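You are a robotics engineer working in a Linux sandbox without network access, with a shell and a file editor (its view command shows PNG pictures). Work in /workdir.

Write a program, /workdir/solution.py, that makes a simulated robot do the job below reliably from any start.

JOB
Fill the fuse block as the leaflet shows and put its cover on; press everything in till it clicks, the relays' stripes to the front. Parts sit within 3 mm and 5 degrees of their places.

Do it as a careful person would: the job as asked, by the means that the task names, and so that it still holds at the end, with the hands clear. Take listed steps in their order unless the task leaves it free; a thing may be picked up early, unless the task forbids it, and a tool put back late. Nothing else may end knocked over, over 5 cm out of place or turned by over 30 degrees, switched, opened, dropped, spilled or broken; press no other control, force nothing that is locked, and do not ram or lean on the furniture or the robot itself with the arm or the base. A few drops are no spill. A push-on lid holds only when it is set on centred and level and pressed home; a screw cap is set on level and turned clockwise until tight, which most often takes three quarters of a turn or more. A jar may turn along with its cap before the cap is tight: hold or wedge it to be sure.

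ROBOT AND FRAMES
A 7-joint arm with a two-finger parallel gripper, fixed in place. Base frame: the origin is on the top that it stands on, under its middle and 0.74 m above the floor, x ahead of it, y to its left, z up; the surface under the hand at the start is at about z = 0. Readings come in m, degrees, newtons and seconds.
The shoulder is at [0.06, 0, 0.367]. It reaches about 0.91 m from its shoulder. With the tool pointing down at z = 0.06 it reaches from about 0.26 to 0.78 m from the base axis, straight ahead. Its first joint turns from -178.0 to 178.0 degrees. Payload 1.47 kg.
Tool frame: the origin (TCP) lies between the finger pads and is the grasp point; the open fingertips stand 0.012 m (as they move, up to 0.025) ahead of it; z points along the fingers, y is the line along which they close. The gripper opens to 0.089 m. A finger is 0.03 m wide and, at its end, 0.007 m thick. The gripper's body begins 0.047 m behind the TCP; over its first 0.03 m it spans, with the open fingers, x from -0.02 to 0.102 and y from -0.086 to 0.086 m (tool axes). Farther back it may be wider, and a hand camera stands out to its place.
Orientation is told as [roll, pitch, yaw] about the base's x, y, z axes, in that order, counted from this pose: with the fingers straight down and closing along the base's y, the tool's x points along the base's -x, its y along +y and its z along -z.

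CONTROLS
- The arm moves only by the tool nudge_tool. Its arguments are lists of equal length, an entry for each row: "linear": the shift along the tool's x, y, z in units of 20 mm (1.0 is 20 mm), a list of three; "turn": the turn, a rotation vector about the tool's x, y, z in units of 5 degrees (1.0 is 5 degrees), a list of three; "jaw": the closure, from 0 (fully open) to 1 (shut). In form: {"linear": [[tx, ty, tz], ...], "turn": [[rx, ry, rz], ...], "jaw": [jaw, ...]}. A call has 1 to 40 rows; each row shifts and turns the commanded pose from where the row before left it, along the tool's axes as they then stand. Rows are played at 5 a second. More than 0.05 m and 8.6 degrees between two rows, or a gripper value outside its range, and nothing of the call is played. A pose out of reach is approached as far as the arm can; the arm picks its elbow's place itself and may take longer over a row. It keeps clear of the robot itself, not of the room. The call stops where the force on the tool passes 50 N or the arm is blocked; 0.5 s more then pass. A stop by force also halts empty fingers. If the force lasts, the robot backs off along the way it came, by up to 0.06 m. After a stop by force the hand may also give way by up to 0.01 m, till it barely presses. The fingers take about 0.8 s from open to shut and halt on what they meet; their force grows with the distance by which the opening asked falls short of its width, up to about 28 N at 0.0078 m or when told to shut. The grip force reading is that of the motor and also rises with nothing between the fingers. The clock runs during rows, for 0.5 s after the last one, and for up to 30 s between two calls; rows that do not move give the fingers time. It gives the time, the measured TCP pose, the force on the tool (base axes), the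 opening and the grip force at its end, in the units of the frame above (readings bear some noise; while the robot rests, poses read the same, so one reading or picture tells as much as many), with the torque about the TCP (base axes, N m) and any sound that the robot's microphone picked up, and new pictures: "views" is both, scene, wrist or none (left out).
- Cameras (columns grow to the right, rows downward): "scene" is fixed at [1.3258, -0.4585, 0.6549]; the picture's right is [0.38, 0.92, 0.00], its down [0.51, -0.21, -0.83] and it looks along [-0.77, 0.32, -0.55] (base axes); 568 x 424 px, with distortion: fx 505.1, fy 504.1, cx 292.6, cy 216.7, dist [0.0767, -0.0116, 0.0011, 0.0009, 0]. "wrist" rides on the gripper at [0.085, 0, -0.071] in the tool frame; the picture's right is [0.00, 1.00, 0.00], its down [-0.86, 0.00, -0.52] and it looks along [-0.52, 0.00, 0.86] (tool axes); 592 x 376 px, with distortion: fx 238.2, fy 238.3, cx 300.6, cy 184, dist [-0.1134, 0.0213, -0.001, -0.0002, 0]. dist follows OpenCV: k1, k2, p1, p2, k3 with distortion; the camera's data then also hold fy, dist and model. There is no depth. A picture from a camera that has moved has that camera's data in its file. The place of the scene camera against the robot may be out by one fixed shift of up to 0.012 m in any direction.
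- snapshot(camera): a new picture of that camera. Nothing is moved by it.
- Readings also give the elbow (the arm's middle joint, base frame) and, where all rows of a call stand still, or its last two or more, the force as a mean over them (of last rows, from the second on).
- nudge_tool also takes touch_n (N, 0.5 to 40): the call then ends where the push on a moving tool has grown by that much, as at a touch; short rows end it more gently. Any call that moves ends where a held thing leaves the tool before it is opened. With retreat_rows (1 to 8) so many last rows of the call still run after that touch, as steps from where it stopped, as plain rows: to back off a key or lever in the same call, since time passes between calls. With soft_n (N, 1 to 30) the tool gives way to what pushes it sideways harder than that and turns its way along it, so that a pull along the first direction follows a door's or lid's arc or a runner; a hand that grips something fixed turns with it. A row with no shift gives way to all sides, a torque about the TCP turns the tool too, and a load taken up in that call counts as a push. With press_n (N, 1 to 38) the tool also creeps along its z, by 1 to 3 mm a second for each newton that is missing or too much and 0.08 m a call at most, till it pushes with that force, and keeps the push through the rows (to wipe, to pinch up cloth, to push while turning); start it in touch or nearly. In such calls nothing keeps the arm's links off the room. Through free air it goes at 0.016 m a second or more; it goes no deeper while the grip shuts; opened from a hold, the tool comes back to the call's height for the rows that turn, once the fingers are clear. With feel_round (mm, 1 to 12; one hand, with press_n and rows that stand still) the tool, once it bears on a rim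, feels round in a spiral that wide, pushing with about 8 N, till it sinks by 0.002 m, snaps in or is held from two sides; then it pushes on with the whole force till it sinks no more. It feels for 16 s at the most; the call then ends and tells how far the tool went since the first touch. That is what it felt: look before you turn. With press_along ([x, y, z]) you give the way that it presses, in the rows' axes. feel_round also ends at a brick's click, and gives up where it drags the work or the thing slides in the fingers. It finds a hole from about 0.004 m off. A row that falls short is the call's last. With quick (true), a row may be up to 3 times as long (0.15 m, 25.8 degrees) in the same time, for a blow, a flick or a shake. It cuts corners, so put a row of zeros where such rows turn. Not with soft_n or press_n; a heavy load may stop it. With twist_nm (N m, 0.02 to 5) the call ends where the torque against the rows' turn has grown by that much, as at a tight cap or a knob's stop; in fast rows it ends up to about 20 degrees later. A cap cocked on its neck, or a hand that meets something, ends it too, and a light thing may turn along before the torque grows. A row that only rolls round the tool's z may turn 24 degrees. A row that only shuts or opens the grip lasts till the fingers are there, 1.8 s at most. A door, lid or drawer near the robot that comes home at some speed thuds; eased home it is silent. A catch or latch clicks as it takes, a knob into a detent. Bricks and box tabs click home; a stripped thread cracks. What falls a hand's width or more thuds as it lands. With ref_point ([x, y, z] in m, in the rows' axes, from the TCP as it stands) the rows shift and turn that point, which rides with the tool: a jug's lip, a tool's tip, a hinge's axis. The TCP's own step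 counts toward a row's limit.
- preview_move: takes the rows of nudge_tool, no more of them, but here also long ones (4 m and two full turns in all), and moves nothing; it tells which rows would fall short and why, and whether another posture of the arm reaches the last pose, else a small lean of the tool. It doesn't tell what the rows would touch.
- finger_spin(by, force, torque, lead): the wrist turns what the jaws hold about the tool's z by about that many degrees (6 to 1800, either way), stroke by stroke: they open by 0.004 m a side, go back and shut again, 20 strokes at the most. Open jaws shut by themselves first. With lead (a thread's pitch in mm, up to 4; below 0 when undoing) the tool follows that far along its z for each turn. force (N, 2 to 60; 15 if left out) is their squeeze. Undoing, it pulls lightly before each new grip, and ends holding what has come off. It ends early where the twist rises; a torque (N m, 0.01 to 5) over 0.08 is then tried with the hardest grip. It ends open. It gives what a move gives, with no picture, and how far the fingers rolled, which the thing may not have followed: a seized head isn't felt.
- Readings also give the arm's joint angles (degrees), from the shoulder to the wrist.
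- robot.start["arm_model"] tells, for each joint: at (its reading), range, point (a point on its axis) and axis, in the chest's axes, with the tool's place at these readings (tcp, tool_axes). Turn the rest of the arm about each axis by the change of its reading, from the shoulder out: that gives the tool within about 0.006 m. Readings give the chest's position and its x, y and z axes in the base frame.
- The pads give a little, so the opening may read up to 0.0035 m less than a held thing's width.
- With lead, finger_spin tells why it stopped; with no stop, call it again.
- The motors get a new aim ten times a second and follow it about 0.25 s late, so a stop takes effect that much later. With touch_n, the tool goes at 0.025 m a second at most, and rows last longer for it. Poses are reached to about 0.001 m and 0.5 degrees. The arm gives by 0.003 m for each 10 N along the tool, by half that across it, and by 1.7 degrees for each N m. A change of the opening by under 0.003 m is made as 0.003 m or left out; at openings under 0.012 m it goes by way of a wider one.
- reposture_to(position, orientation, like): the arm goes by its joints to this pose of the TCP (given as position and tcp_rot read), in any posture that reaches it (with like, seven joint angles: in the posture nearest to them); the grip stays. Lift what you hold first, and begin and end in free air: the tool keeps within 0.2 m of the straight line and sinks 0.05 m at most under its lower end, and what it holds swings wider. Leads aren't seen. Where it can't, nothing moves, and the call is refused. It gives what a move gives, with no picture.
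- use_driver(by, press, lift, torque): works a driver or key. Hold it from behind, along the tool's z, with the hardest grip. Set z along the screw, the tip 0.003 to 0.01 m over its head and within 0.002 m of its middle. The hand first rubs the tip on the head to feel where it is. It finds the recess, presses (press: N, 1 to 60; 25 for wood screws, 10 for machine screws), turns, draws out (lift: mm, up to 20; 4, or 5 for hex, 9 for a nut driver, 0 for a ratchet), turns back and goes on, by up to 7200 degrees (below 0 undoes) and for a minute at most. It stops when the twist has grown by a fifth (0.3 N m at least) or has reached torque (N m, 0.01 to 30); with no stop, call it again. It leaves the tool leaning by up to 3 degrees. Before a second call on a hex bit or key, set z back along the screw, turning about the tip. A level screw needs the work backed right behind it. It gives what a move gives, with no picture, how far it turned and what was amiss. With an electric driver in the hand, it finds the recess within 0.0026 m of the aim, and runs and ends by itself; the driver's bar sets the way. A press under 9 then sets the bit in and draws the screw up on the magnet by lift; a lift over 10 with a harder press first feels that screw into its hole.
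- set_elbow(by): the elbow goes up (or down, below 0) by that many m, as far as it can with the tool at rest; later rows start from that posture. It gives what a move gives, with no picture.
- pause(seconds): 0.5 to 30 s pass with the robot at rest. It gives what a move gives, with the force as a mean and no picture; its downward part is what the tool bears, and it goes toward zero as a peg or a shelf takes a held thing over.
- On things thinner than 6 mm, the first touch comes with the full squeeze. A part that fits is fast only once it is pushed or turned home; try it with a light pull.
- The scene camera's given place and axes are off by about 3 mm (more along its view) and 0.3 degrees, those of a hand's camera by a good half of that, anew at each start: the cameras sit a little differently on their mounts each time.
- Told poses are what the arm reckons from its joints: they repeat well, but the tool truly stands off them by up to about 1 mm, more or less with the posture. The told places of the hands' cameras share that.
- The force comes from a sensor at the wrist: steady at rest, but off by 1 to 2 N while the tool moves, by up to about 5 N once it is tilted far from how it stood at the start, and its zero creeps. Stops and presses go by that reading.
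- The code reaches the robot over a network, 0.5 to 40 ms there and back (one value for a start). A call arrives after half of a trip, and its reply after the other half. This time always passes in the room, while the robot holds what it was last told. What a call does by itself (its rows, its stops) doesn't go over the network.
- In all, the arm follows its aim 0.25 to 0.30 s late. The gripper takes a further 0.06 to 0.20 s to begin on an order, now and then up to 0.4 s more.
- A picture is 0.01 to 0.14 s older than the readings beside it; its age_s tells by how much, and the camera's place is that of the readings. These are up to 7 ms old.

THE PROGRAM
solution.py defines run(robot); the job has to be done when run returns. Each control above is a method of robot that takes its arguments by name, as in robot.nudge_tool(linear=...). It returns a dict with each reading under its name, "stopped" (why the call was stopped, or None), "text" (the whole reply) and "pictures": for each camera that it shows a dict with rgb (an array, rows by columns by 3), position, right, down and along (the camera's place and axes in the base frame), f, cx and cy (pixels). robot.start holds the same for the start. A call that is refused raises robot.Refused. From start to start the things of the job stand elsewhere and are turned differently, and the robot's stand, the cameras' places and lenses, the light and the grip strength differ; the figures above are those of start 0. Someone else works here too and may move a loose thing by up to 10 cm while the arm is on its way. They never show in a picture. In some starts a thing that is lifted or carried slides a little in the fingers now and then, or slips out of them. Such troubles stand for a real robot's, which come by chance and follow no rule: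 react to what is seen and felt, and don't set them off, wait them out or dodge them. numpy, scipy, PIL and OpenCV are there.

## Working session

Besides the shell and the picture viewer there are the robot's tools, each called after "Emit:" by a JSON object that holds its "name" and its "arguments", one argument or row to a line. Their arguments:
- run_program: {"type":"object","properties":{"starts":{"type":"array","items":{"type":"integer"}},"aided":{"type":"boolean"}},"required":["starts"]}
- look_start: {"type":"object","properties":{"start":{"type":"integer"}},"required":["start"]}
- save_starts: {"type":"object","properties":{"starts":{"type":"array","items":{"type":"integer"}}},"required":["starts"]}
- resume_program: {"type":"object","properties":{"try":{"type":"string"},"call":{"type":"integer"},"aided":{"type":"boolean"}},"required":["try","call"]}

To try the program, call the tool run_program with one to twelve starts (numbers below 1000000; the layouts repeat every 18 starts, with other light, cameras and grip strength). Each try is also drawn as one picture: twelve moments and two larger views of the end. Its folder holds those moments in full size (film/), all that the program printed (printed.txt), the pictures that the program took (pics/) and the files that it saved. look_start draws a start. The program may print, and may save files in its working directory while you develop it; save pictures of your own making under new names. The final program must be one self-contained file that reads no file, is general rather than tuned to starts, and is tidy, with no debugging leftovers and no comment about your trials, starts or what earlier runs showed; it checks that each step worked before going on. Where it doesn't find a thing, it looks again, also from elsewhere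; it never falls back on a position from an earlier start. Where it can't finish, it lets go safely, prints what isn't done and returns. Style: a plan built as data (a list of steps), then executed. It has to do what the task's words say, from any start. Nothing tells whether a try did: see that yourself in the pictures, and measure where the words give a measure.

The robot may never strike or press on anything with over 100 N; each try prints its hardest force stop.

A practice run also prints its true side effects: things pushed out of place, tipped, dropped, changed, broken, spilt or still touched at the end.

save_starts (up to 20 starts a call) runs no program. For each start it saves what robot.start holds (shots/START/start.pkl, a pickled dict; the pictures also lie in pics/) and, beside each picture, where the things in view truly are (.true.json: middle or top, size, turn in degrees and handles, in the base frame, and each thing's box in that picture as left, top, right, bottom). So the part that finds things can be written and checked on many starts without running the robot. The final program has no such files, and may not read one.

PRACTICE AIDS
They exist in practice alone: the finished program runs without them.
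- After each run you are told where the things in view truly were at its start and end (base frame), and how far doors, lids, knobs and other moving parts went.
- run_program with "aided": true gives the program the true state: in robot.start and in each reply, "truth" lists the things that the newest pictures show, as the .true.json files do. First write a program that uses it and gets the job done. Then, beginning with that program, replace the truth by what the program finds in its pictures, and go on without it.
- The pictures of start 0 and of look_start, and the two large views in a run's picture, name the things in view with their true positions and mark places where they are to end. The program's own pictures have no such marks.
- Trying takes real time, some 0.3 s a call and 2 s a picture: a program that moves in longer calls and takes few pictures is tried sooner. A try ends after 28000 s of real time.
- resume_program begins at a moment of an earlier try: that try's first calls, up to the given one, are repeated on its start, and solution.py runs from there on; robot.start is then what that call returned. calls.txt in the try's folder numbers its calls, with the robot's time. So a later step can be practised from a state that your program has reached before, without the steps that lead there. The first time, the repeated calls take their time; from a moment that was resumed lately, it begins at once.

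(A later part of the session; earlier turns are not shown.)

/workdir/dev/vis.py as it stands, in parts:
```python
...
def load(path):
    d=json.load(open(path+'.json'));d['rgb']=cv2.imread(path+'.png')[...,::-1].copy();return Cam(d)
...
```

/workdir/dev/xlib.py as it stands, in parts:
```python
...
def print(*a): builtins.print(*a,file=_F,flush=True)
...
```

```bash
cd /workdir; cat dev/vis.py; cat dev/m2.py; cat dev/mont.py
```

```text
import numpy as np, cv2, json, pickle
np.set_printoptions(precision=4,suppress=True,linewidth=160)
class Cam:
    def __init__(s,d):
        s.rgb=d['rgb'];s.p=np.array(d['position'],float);M=np.array([d['right'],d['down'],d['along']],float).T
        u,_,vt=np.linalg.svd(M);s.R=u@vt
        s.f=np.array([d['f'],d.get('fy',d['f'])]);s.c=np.array([d['cx'],d['cy']]);s.dist=np.array(d.get('dist',np.zeros(5)),float)
    def proj(s,P):
        c=(np.asarray(P,float)-s.p)@s.R;z=np.maximum(c[...,2],1e-6);x=c[...,0]/z;y=c[...,1]/z;r=np.minimum(x*x+y*y,4);k1,k2,p1,p2,k3=s.dist
        g=1+r*(k1+r*(k2+r*k3))
        return np.stack([x*g+2*p1*x*y+p2*(r+2*x*x),y*g+p1*(r+2*y*y)+2*p2*x*y],-1)*s.f+s.c
    def ray(s,uv):
        uv=np.asarray(uv,float);K=np.array([[s.f[0],0,s.c[0]],[0,s.f[1],s.c[1]],[0,0,1]])
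        n=cv2.undistortPointsIter(uv.reshape(-1,1,2),K,s.dist,None,None,(3,40,1e-9)).reshape(uv.shape)
        d=np.concatenate([n,np.ones(n.shape[:-1]+(1,))],-1)@s.R.T
        return d/np.linalg.norm(d,axis=-1,keepdims=True)
    def hit(s,uv,z,n=(0,0,1.)):
        d=s.ray(uv);n=np.array(n);return s.p+d*((z-s.p@n)/(d@n))[...,None]
    def ortho(s,c,half,res,z,yaw=0):
        xs=np.arange(-half[0],half[0]+res/2,res);ys=np.arange(half[1],-half[1]-res/2,-res);X,Y=np.meshgrid(xs,ys)
        cs,sn=np.cos(yaw),np.sin(yaw)
        uv=s.proj(np.stack([c[0]+cs*X-sn*Y,c[1]+sn*X+cs*Y,X*0+z],-1)).astype(np.float32)
        return cv2.remap(s.rgb,uv[...,0],uv[...,1],cv2.INTER_CUBIC)
def load(path):
    d=json.load(open(path+'.json'));d['rgb']=cv2.imread(path+'.png')[...,::-1].copy();return Cam(d)
def tri(obs):
    A=np.zeros((3,3));b=np.zeros(3)
    for c,uv in obs:
        d=c.ray(np.array(uv,float));M=np.eye(3)-np.outer(d,d);A+=M;b+=M@c.p
    P=np.linalg.solve(A,b);return P,[round(float(np.linalg.norm(c.proj(P)-uv)),1) for c,uv in obs]
def grid(im,half,res,step=0.01,c=(0,0)):
    im=im.copy();H,W=im.shape[:2]
    for k in range(-100,100):
        x=int(round((k*step-c[0]+half[0])/res));y=int(round((half[1]-k*step+c[1])/res))
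        if 0<=x<W: cv2.line(im,(x,0),(x,8),(255,0,0));cv2.line(im,(x,H-8),(x,H),(255,0,0));cv2.putText(im,'%d'%round(k*step*1e3),(x-8,20),0,0.33,(255,0,0),1)
        if 0<=y<H: cv2.line(im,(0,y),(8,y),(255,0,0));cv2.line(im,(W-8,y),(W,y),(255,0,0));cv2.putText(im,'%d'%round(k*step*1e3),(10,y+4),0,0.33,(255,0,0),1)
    return im
def save(name,im): cv2.imwrite(name,np.ascontiguousarray(im[...,::-1]))
from scipy.spatial.transform import Rotation as Rot
import copy
def corr(c,e):
    d=copy.copy(c);d.p=c.p+c.R@e[:3];d.R=c.R@Rot.from_rotvec(e[3:]).as_matrix();return d
def boxedges(c,size,R=np.eye(3)):
    S=np.array([[i,j,k] for i in(-1,1) for j in(-1,1) for k in(-1,1)]);V=np.array(c)+(S*np.array(size)/2)@R.T
    return [(V[a],V[b]) for a in range(8) for b in range(a) if (S[a]!=S[b]).sum()==1]
def overlay(c,edges,sc=3,crop=None,gain=1.,col=(255,0,0)):
    im=cv2.resize(np.clip((c.rgb/255.)**(1/gain)*255,0,255).astype(np.uint8),None,fx=sc,fy=sc,interpolation=cv2.INTER_CUBIC)
    for a,b in edges:
        P=np.linspace(a,b,20)
        if ((P-c.p)@c.R[:,2]).min()<0.02: continue
        uv=(c.proj(P)+.5)*sc-.5
        cv2.polylines(im,[np.round(uv*16).astype(np.int32)],False,col,1,cv2.LINE_AA,4)
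    if crop: im=im[int(crop[1]*sc):int(crop[3]*sc),int(crop[0]*sc):int(crop[2]*sc)]
    return np.ascontiguousarray(im)
def tile(ims,cols):
    h=max(i.shape[0] for i in ims);w=max(i.shape[1] for i in ims)
    ims=[cv2.copyMakeBorder(i,0,h-i.shape[0],0,w-i.shape[1],0) for i in ims]
    while len(ims)%cols: ims.append(np.zeros_like(ims[0]))
    return np.vstack([np.hstack(ims[i:i+cols]) for i in range(0,len(ims),cols)])
def st(i,c='scene'): return Cam(pickle.load(open(f'shots/{i}/start.pkl','rb'))['pictures'][c])
def truth(i):
    th={}
    for c in ('scene','wrist'):
        for t in json.load(open(f'shots/{i}/pics/000_{c}.true.json'))['things']: th[(t['name'],tuple(t['centre']))]=t
    return list(th.values())
def benchpose(i):
    rs=[t for t in truth(i) if 'relay' in t['name'] and t['tilt']==0];yaw=np.radians(rs[0]['yaw'])
    R=np.array([[np.cos(yaw),-np.sin(yaw)],[np.sin(yaw),np.cos(yaw)]])
    c=st(i);dk=[c.ortho(t['centre'],(.006,.006),.002,.04).astype(int).sum(2).mean() for t in rs]
    return np.array(rs[int(np.argmin(dk))]['centre'][:2])-R@[.175,.03],yaw
import sys;sys.path.insert(0,'dev')
from vis import *
from scipy.optimize import least_squares
from scipy.spatial.transform import Rotation as Rot
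import copy
P='runs/004_start7/pics/'
C={k:load(P+k+'_wrist') for k in '003 006 012 016 020 024 029 033 041'.split()}
for k in '001 004 005 006 008'.split(): C['o'+k]=load('runs/003_start7/pics/'+k+'_wrist')
def feats(m):
    bx,by,bz,fp,y1,y2,bl,rp,ry,rd,rd2,hx,hy,hz,hpx,hpy=m
    F=[]
    for y in (y1,y2):
        for i in range(4):
            for s in (-1,1): F.append((bx+(i-1.5)*fp+s*bl,by+y,bz,.0094,.0022))
    for i in range(3):
        x=bx+(i-1)*rp
        F+=[(x-rd,by+ry,bz,.0022,.0078),(x+rd,by+ry,bz,.0022,.0078),(x,by+ry+rd,bz,.0078,.0022),(x,by+ry-rd2,bz,.0022,.0078)]
    for i in range(2):
        for j in range(4):
            for s in (-1,1): F.append((hx+(i-.5)*hpx+s*bl,hy+(j-1.5)*hpy,hz,.0094,.0022))
    return np.array(F)
m0=np.array([.45,-.098,.029,.040,-.009,-.045,.0081,.054,.034,.0085,.0075,.24,-.07,.018,.05,.044])
def corr(c,e):
    d=copy.copy(c);d.p=c.p+c.R@e[:3];d.R=c.R@Rot.from_rotvec(e[3:]).as_matrix();return d
e0=np.zeros(6)
for it,rad in enumerate((24,12,8)):
    obs=[]
    F=feats(m0)
    for k,c in C.items():
        c=corr(c,e0)
        for i,f in enumerate(F):
            uv=c.proj(f[:3])
            if not(10<uv[0]<580 and 10<uv[1]<330): continue
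            if (i<28 and c.ray(uv)[2]>-0.8): continue
            r=0.0002;r2=rad if i>=28 else min(rad,10);hw=np.round((f[3:]/2+0.0012)/r)*r
            im=c.ortho(f[:2],hw+r2*r,r,f[2]).mean(2).astype(np.float32)
            X,Y=np.meshgrid(np.arange(-hw[0],hw[0]+r/2,r),np.arange(-hw[1],hw[1]+r/2,r))
            T=cv2.GaussianBlur(1-((abs(X)<f[3]/2)&(abs(Y)<f[4]/2)).astype(np.float32),(0,0),2)
            M=cv2.matchTemplate(im,T,cv2.TM_CCOEFF_NORMED);M=cv2.resize(M,None,fx=5,fy=5,interpolation=cv2.INTER_CUBIC);_,mx,_,l=cv2.minMaxLoc(M)
            if mx>0.8: obs.append((k,i,c.proj(f[:3]+np.array([((l[0]-2)/5-r2)*r,-((l[1]-2)/5-r2)*r,0]))))
    def res(v):
        F=feats(v[:16]);cs={k:corr(c,v[16:22]) for k,c in C.items()}
        return np.concatenate([cs[k].proj(F[i,:3])-uv for k,i,uv in obs])
    s=least_squares(res,np.r_[m0,e0],loss='soft_l1',f_scale=0.5,x_scale=1e-3);m0=s.x[:16];e0=s.x[16:]
    print(len(obs),np.round(m0*1e3,2),np.round(e0[:3]*1e3,2),np.round(np.degrees(e0[3:]),2),np.median(abs(s.fun)))
r=s.fun.reshape(-1,2)
for k in C:
    ii=[j for j,o in enumerate(obs) if o[0]==k]
    if ii: print(k,len(ii),r[ii].mean(0),r[ii].std(0))
pickle.dump(e0,open('dev/e7.pkl','wb'))
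import sys,cv2,numpy as np
# mont.py out cols scale files...
out,cols,sc=sys.argv[1],int(sys.argv[2]),float(sys.argv[3])
ims=[]
for f in sys.argv[4:]:
    crop=None
    if ':' in f: f,c=f.split(':'); crop=list(map(int,c.split(',')))
    im=cv2.imread(f)
    if crop: im=im[crop[1]:crop[3],crop[0]:crop[2]]
    im=cv2.resize(im,None,fx=sc,fy=sc,interpolation=cv2.INTER_CUBIC if sc>=1 else cv2.INTER_AREA)
    cv2.putText(im,f.split('/')[-1][:-4],(3,12),0,0.4,(0,0,255),1)
    ims.append(im)
h=max(i.shape[0] for i in ims);w=max(i.shape[1] for i in ims)
ims=[cv2.copyMakeBorder(i,0,h-i.shape[0],0,w-i.shape[1],0) for i in ims]
while len(ims)%cols: ims.append(np.zeros_like(ims[0]))
cv2.imwrite(out,np.vstack([np.hstack(ims[i:i+cols]) for i in range(0,len(ims),cols)]))
```

```bash
cd /workdir; cat dev/e4.py; cat dev/e7.py; cat shots/0/*.true.json | head -120; ls shots/0 shots/0/pics
```

```text
def pickfuse(x,c,head,th=55,a0=0.004):
    a=np.array([math.cos(math.radians(head)),math.sin(math.radians(head)),0]);R=tool(head+180,-th)
    corner=np.array([*c,0.002])+(a0-0.01715)*a;p=corner-R@[-0.015,0,tipz(0.029)]
    x.cj(p+[0,0,0.1],R);x.grip(J(0.042));x.cgo(p+[0,0,0.03],views='wrist');x.cgo(p,step=0.01,tag='down',views='wrist');x.grip(1,n=2)
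    H=x.R.T@(np.array([*c,0.00545])-0.01715*a-x.p)
    x.cmv([0,0,0.1],views='wrist',tag='up');return H
def run(robot):
    x=X(robot)
    try:
        for c,head,S,th in (([0.536,-0.243],13,[0.4496+0.02,-0.1067],55),([0.461,-0.221],-89,[0.4496+0.06,-0.1067],55)):
            H=pickfuse(x,c,head,th)
            R=tool(90,90-th);p=np.array([*S,0.0506])-R@H;print('seat',p)
            x.cj(p+[0,0,0.09],R);x.cgo(p+[0,0,0.018],rest=2,views='both',tag='over')
            x.cmv([0,0,-0.018],0.002,'in',touch_n=3,views='wrist')
            for i in range(14):
                r=x.cmv([0,0,-0.0015],0.001,'push',rest=2)
                if r['ft_force'][2]>30 or r.get('heard'): break
            x.grip(J(0.0335),n=2,views='wrist');x.cmv([0,0,0.08],views='both',tag='off')
    finally: x.save()
def run(robot):
    x=X(robot)
    try:
        x.jaw=1
        x.cj([0.55,-0.15,0.25],tool(-20,0))
        x.cj(*viewpose([0.66,-0.21,0.014],0.2,-20,-15));x.cmv([0,0,0],views='wrist')
        x.cj(*viewpose([0.79,0.04,0.014],0.22,-10,20));x.cmv([0,0,0],views='wrist')
        R=tool(-20,35);c=np.array([0.835,-0.10,0.041]);p=c-R@[0.015,0,tipz(0)]
        x.cj(p+[-0.03,0,0.06],R);x.cgo(p+[0,0,0.01],views='wrist');x.cmv([0,0,-0.02],0.002,'touch',touch_n=2)
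        x.cmv([0,0,-0.003],tag='press')
        for i in range(4): x.cmv([-0.015,-0.04,0],0.01,'drag')
        x.cmv([0,0,0.08],views='both')
    finally: x.save()
shots/0:
pics
start.pkl

shots/0/pics:
000_scene.json
000_scene.png
000_scene.true.json
000_wrist.json
000_wrist.png
000_wrist.true.jsoncat: 'shots/0/*.true.json': No such file or directory
```

```bash
cd /workdir; python3 - <<'E'
import json
d=json.load(open('shots/0/pics/000_scene.true.json'))
for k,v in d.items():
    if k!='things': print(k,v)
for t in d['things']: print(t)
E
python3 dev/mont.py v/all.png 4 0.62 $(for i in 0 1 2 3 4 6 7 8 9 11 12 13 14 15 16 17; do echo shots/$i/pics/000_scene.png; done)
```

```text
time_s 0.0
{'name': 'blade fuse', 'centre': [0.264, -0.256, 0.004], 'size': [0.029, 0.009, 0.034], 'yaw': 10.0, 'tilt': 90, 'foot_top_z': [0.0, 0.009], 'box': [193, 198, 210, 209]}
{'name': 'blade fuse', 'centre': [0.383, -0.093, 0.008], 'size': [0.029, 0.009, 0.034], 'yaw': -26.0, 'tilt': 90, 'foot_top_z': [0.0, 0.017], 'box': [274, 208, 289, 214]}
{'name': 'blade fuse', 'centre': [0.158, 0.03, 0.004], 'size': [0.029, 0.009, 0.034], 'yaw': -9.0, 'tilt': 90, 'foot_top_z': [0.0, 0.009], 'box': [286, 160, 300, 168]}
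{'name': 'blade fuse', 'centre': [0.476, -0.016, 0.004], 'size': [0.029, 0.009, 0.034], 'yaw': -106.0, 'tilt': 90, 'foot_top_z': [0.0, 0.009], 'box': [320, 221, 334, 231]}
{'name': 'blade fuse', 'centre': [0.541, 0.043, 0.004], 'size': [0.029, 0.009, 0.034], 'yaw': -14.0, 'tilt': 90, 'foot_top_z': [0.0, 0.009], 'box': [355, 231, 374, 242]}
{'name': 'blade fuse', 'centre': [0.436, -0.243, 0.004], 'size': [0.029, 0.009, 0.034], 'yaw': 43.0, 'tilt': 90, 'foot_top_z': [0.0, 0.009], 'box': [217, 234, 235, 247]}
{'name': 'blade fuse', 'centre': [0.57, -0.228, 0.004], 'size': [0.029, 0.009, 0.034], 'yaw': 41.0, 'tilt': 90, 'foot_top_z': [0.0, 0.009], 'box': [243, 267, 262, 283]}
{'name': 'blade fuse', 'centre': [0.428, 0.037, 0.004], 'size': [0.029, 0.009, 0.034], 'yaw': -49.0, 'tilt': 90, 'foot_top_z': [0.0, 0.009], 'box': [330, 205, 348, 216]}
{'name': 'plug-in relay', 'centre': [0.753, -0.11, 0.014], 'size': [0.028, 0.028, 0.036], 'yaw': 122.0, 'tilt': 90, 'foot_top_z': [0.0, 0.028], 'box': [337, 304, 359, 330]}
{'name': 'plug-in relay', 'centre': [0.675, -0.008, 0.025], 'size': [0.028, 0.028, 0.036], 'yaw': 0.0, 'tilt': 0, 'foot_top_z': [0.007, 0.043], 'box': [367, 257, 388, 279]}
{'name': 'plug-in relay', 'centre': [0.675, -0.07, 0.025], 'size': [0.028, 0.028, 0.036], 'yaw': 0.0, 'tilt': 0, 'foot_top_z': [0.007, 0.043], 'box': [339, 265, 359, 287]}
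{'name': 'fuse cover', 'centre': [0.875, -0.013, 0.03], 'size': [0.176, 0.124, 0.06], 'yaw': 83.0, 'tilt': 0, 'foot_top_z': [0.0, 0.06], 'box': [371, 301, 512, 398]}
```

View /workdir/v/all.png

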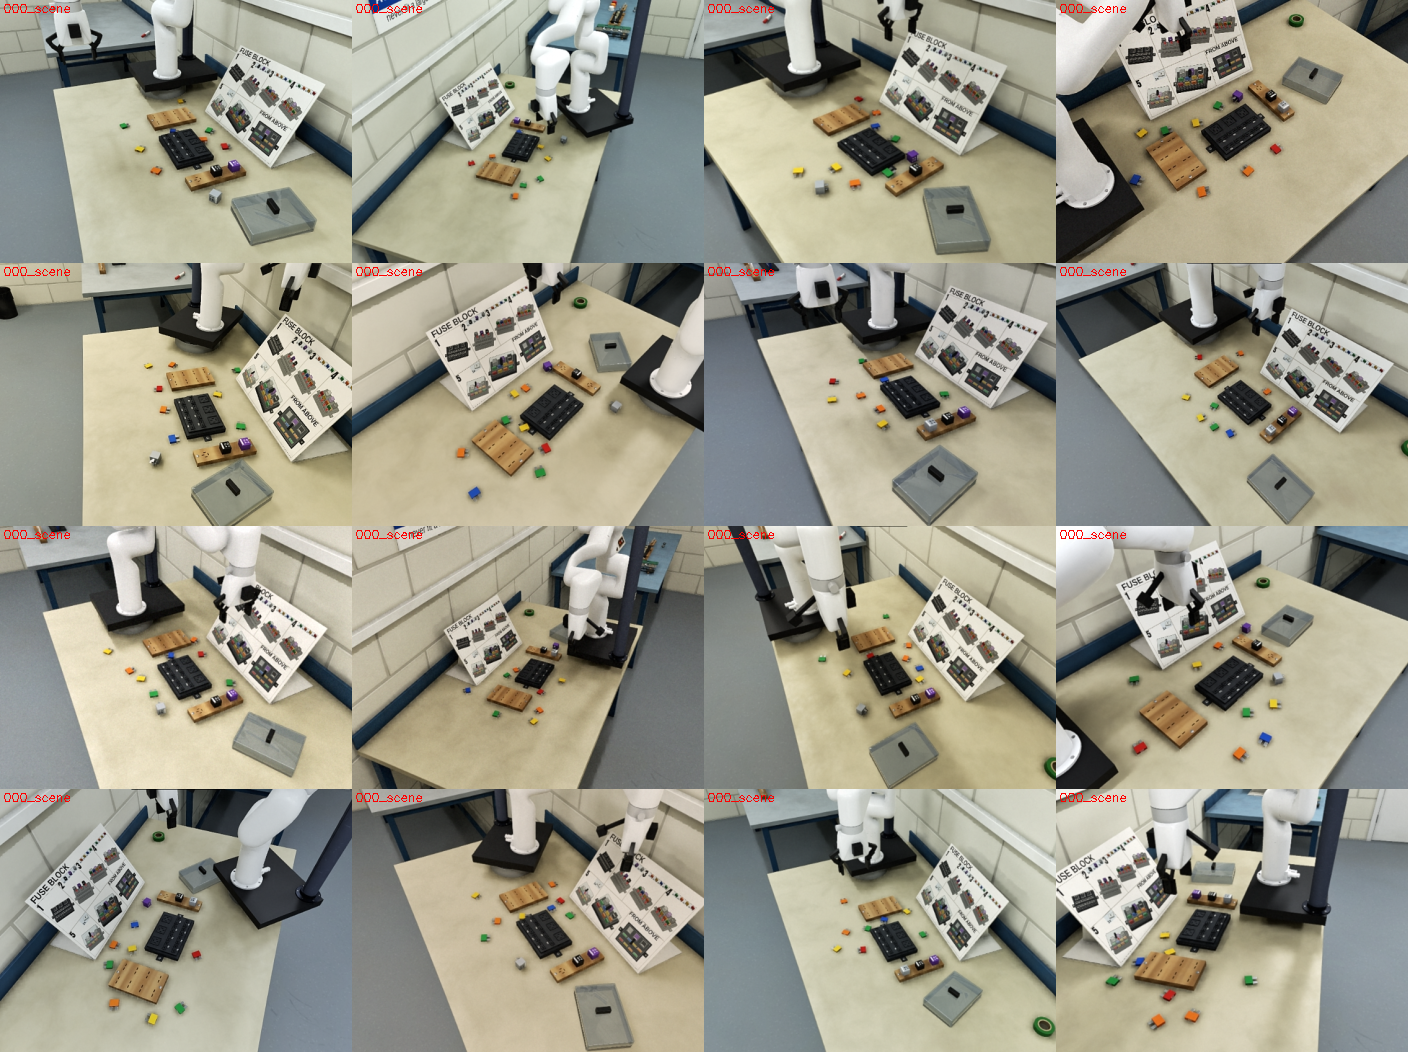

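```bash
cd /workdir; ls runs/003_start7/pics runs/004_start7/pics runs/010_start13/pics runs/005_start7/pics | grep png | tr '\n' ' '; python3 dev/mont.py v/a.png 3 0.9 runs/003_start7/pics/00{1,2,3,4,5,6,7,8}_wrist.png runs/010_start13/pics/*_wrist.png
```

```text
000_scene.png 000_wrist.png 001_scene.png 001_wrist.png 002_scene.png 002_wrist.png 003_wrist.png 004_wrist.png 005_scene.png 005_wrist.png 006_wrist.png 007_wrist.png 008_wrist.png 010_wrist.png 011_wrist.png 012_wrist.png 015_scene.png 015_wrist.png 016_scene.png 016_wrist.png 017_scene.png 017_wrist.png 018_scene.png 018_wrist.png 020_wrist.png 000_scene.png 000_wrist.png 003_wrist.png 006_wrist.png 008_wrist.png 012_wrist.png 016_wrist.png 020_wrist.png 024_wrist.png 029_wrist.png 033_wrist.png 037_wrist.png 041_wrist.png 045_wrist.png 047_wrist.png 052_wrist.png 056_scene.png 058_scene.png 060_scene.png 061_scene.png 061_wrist.png 000_scene.png 000_wrist.png 026_scene.png 026_wrist.png 030_scene.png 030_wrist.png 034_wrist.png 042_wrist.png 044_scene.png 044_wrist.png 045_wrist.png 058_scene.png 058_wrist.png 000_scene.png 000_wrist.png 004_wrist.png 006_wrist.png 009_wrist.png 018_scene.png 018_wrist.png 
```

View /workdir/v/a.png

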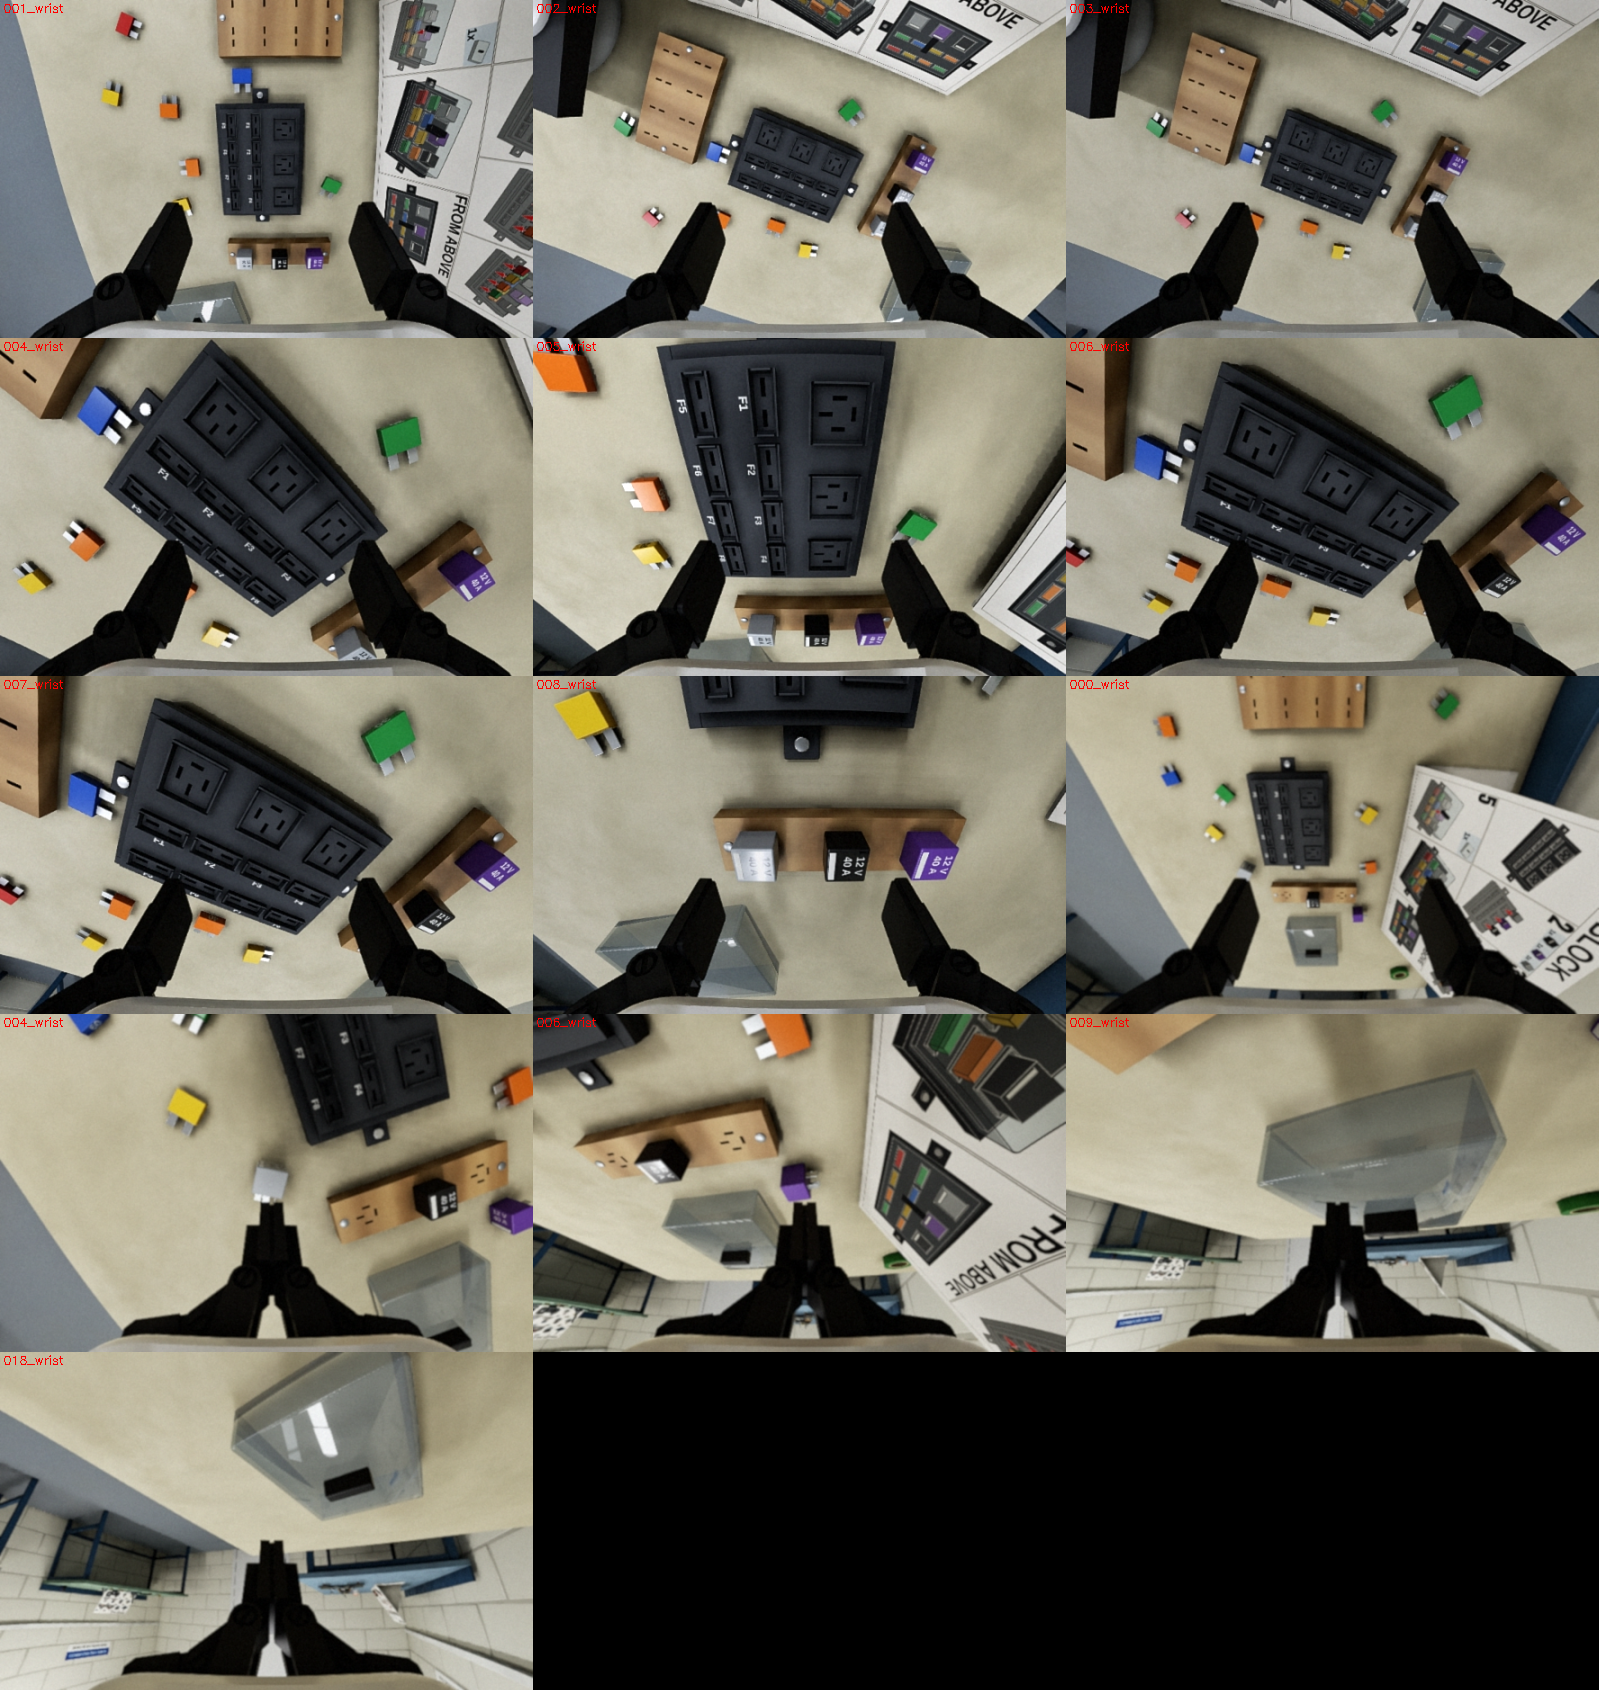

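```bash
cd /workdir; ls runs/00[5-9]*; head -c 5000 runs/006_start7/out.txt 2>/dev/null || head -c 5000 runs/006_start7/printed.txt
```

```text
runs/005_start7:
calls.txt
film
film.png
log.pkl
pics
printed.txt
solution.py

runs/006_start7:
calls.txt
film
film.png
log.pkl
out.txt
pics
printed.txt
solution.py

runs/007_start7:
calls.txt
film
film.png
log.pkl
out.txt
pics
printed.txt
solution.py

runs/008_start7:
calls.txt
film
film.png
log.pkl
out.txt
pics
printed.txt
solution.py

runs/009_start7:
calls.txt
film
film.png
log.pkl
out.txt
pics
printed.txt
solution.py
grip 0.5280898876404494 0.042 0.1 [0.5122, -0.2484, 0.1286] [0.0, 0.5, 1.3]
down e=[-0.1, 0.2, 0.0] [511.7, -248.4, 28.5] [0.4, 55.0, -166.7] F [-0.1, 0.1, 1.1] w 0.042  
grip 1 0.0 22.7 [0.5117, -0.2482, 0.0284] [0.0, 0.1, 1.2]
up e=[-0.1, 0.4, -0.1] [511.7, -248.2, 128.4] [0.4, 54.9, -166.7] F [0.0, 0.2, 1.1] w 0.0  
seat [ 0.46990397 -0.12965149  0.05829687]
over e=[-0.0, 0.2, 0.0] [469.9, -129.5, 76.3] [0.0, -35.1, 90.3] F [0.2, 0.5, 0.0] w 0.0  
in e=[-0.3, 0.2, 0.6] [469.6, -129.5, 58.9] [0.0, -35.1, 90.2] F [0.2, 0.3, 0.0] w 0.0  
push e=[-0.4, 0.3, 1.0] [469.5, -129.4, 57.8] [0.0, -35.1, 90.3] F [0.2, 0.3, 0.2] w 0.0  
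push e=[-0.4, 0.1, 1.7] [469.5, -129.6, 57.0] [0.0, -35.1, 90.3] F [-0.8, 0.8, 3.0] w 0.0  
push e=[-0.4, 0.1, 3.2] [469.5, -129.6, 57.0] [0.1, -35.1, 90.2] F [-1.8, 1.0, 5.8] w 0.0  
push e=[-0.4, 0.1, 4.7] [469.5, -129.6, 57.0] [0.2, -35.1, 90.2] F [-4.6, 0.6, 11.5] w 0.0  
push e=[-0.4, -0.0, 6.2] [469.5, -129.7, 57.0] [0.1, -35.2, 90.2] F [-4.8, 1.9, 14.1] w 0.0  
push e=[-0.3, -0.0, 7.7] [469.6, -129.7, 57.0] [0.3, -35.2, 90.2] F [-7.5, 1.7, 19.8] w 0.0  
push e=[-0.3, -0.0, 9.1] [469.6, -129.7, 56.9] [0.3, -35.3, 90.2] F [-8.5, 1.9, 22.6] w 0.0  
push e=[-0.2, -0.0, 10.6] [469.7, -129.7, 56.9] [0.3, -35.3, 90.2] F [-10.3, 2.7, 28.0] w 0.0  
push e=[-0.2, -0.0, 12.1] [469.7, -129.7, 56.9] [0.4, -35.4, 90.2] F [-11.3, 3.0, 30.6] w 0.0  
grip 0.6235955056179775 0.0328 0.0 [0.4694, -0.1301, 0.0575] [-0.7, 0.2, 1.7]
off e=[0.2, 0.8, 1.2] [470.1, -128.9, 126.0] [-0.2, -35.1, 90.0] F [0.3, 0.3, 0.0] w 0.0328  
grip 0.5280898876404494 0.042 0.1 [0.461, -0.1963, 0.1288] [0.3, -0.4, 1.2]
down e=[0.2, 0.9, -0.1] [460.8, -195.3, 28.4] [-0.1, 54.9, 90.9] F [1.0, 1.2, 1.8] w 0.042  
grip 1 0.0293 27.8 [0.4604, -0.1955, 0.0285] [0.2, -0.4, 1.6]
up e=[-0.3, 0.1, -0.4] [460.3, -196.1, 128.1] [-0.1, 54.9, 90.9] F [0.5, -0.7, 1.2] w 0.0293  
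seat [ 0.50941596 -0.12970593  0.05907657]
over e=[-0.3, 0.3, -0.2] [509.1, -129.4, 76.9] [-0.2, -34.9, 90.2] F [0.2, 0.2, 0.2] w 0.0293  
in e=[0.3, 0.0, 10.4] [509.7, -129.7, 69.5] [-0.2, -34.9, 90.2] F [0.2, 0.2, 0.6] w 0.0293 stopped in row 6: the force on the tool  
push e=[0.1, 0.0, 1.5] [509.8, -129.7, 69.5] [-0.2, -35.1, 90.2] F [-0.4, 0.4, 2.7] w 0.0293  
push e=[0.0, 0.0, 2.7] [509.7, -129.7, 69.2] [-0.3, -35.0, 90.3] F [0.4, -0.1, 4.0] w 0.0293  
push e=[0.1, -0.2, 3.7] [509.8, -129.9, 68.7] [-0.3, -35.2, 90.3] F [-0.4, 0.4, 6.5] w 0.0293  
push e=[0.3, -0.1, 4.2] [510.0, -129.8, 67.7] [-0.3, -35.3, 90.3] F [-1.1, 0.5, 8.9] w 0.0293  
push e=[0.5, -0.3, 3.6] [510.2, -130.0, 65.6] [-0.3, -35.2, 90.3] F [-0.7, 0.5, 7.8] w 0.0293  
push e=[0.5, -0.3, 4.9] [510.2, -130.0, 65.4] [-0.2, -35.3, 90.3] F [-1.0, 0.6, 9.0] w 0.0293  
push e=[0.9, -0.7, 6.1] [510.6, -130.4, 65.1] [-0.2, -35.4, 90.3] F [-2.4, 0.9, 12.2] w 0.0293  
push e=[0.9, -0.4, 6.8] [510.6, -130.1, 64.3] [-0.1, -35.6, 90.3] F [-4.2, 1.3, 16.3] w 0.0293  
push e=[0.9, -0.5, 8.0] [510.6, -130.2, 64.0] [-0.2, -35.7, 90.4] F [-3.5, 1.1, 18.0] w 0.0293  
push e=[1.2, -0.9, 9.2] [510.9, -130.6, 63.7] [-0.3, -35.7, 90.4] F [-3.9, 1.2, 19.9] w 0.0293  
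push e=[1.5, -1.1, 10.3] [511.2, -130.8, 63.3] [-0.3, -35.8, 90.5] F [-5.0, 1.3, 22.3] w 0.0293  
push e=[1.6, -1.7, 11.2] [511.3, -131.4, 62.7] [-0.4, -35.9, 90.6] F [-6.2, 1.2, 24.3] w 0.0293  
push e=[1.8, -1.9, 12.3] [511.5, -131.6, 62.3] [-0.4, -35.8, 90.6] F [-6.4, 0.2, 26.1] w 0.0293  
push e=[1.9, -2.7, 12.7] [511.6, -132.4, 61.2] [-0.4, -35.9, 90.6] F [-7.0, 0.0, 27.6] w 0.0293  
grip 0.6235955056179775 0.0331 0.0 [0.5115, -0.1324, 0.0612] [0.1, 0.1, -0.2]
off e=[-0.2, 0.4, 0.9] [509.5, -129.3, 129.4] [0.0, -34.9, 89.7] F [0.2, 0.1, -0.3] w 0.0331  
```

```bash
cd /workdir; python3 dev/mont.py v/a.png 3 0.9 runs/006_start7/pics/*_wrist.png runs/004_start7/pics/0{45,47,52,61}_wrist.png; head -30 runs/006_start7/calls.txt | cut -c1-150
```

```text
1 6.2 s reposture_to
2 7.6 s nudge_tool
3 8.8 s nudge_tool
4 10.2 s nudge_tool
5 12.2 s nudge_tool
6 13.5 s nudge_tool
7 18.0 s reposture_to
8 19.4 s nudge_tool
9 21.9 s nudge_tool
10 23.3 s nudge_tool
11 24.7 s nudge_tool
12 26.1 s nudge_tool
13 27.4 s nudge_tool
14 28.8 s nudge_tool
15 30.2 s nudge_tool
16 31.6 s nudge_tool
17 33.0 s nudge_tool
18 34.3 s nudge_tool
19 36.6 s nudge_tool
20 37.8 s nudge_tool
21 40.9 s reposture_to
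22 42.1 s nudge_tool
23 43.2 s nudge_tool
24 44.6 s nudge_tool
25 46.0 s nudge_tool
26 47.4 s nudge_tool
27 50.8 s reposture_to
28 52.2 s nudge_tool
29 54.0 s nudge_tool
30 55.4 s nudge_tool
```

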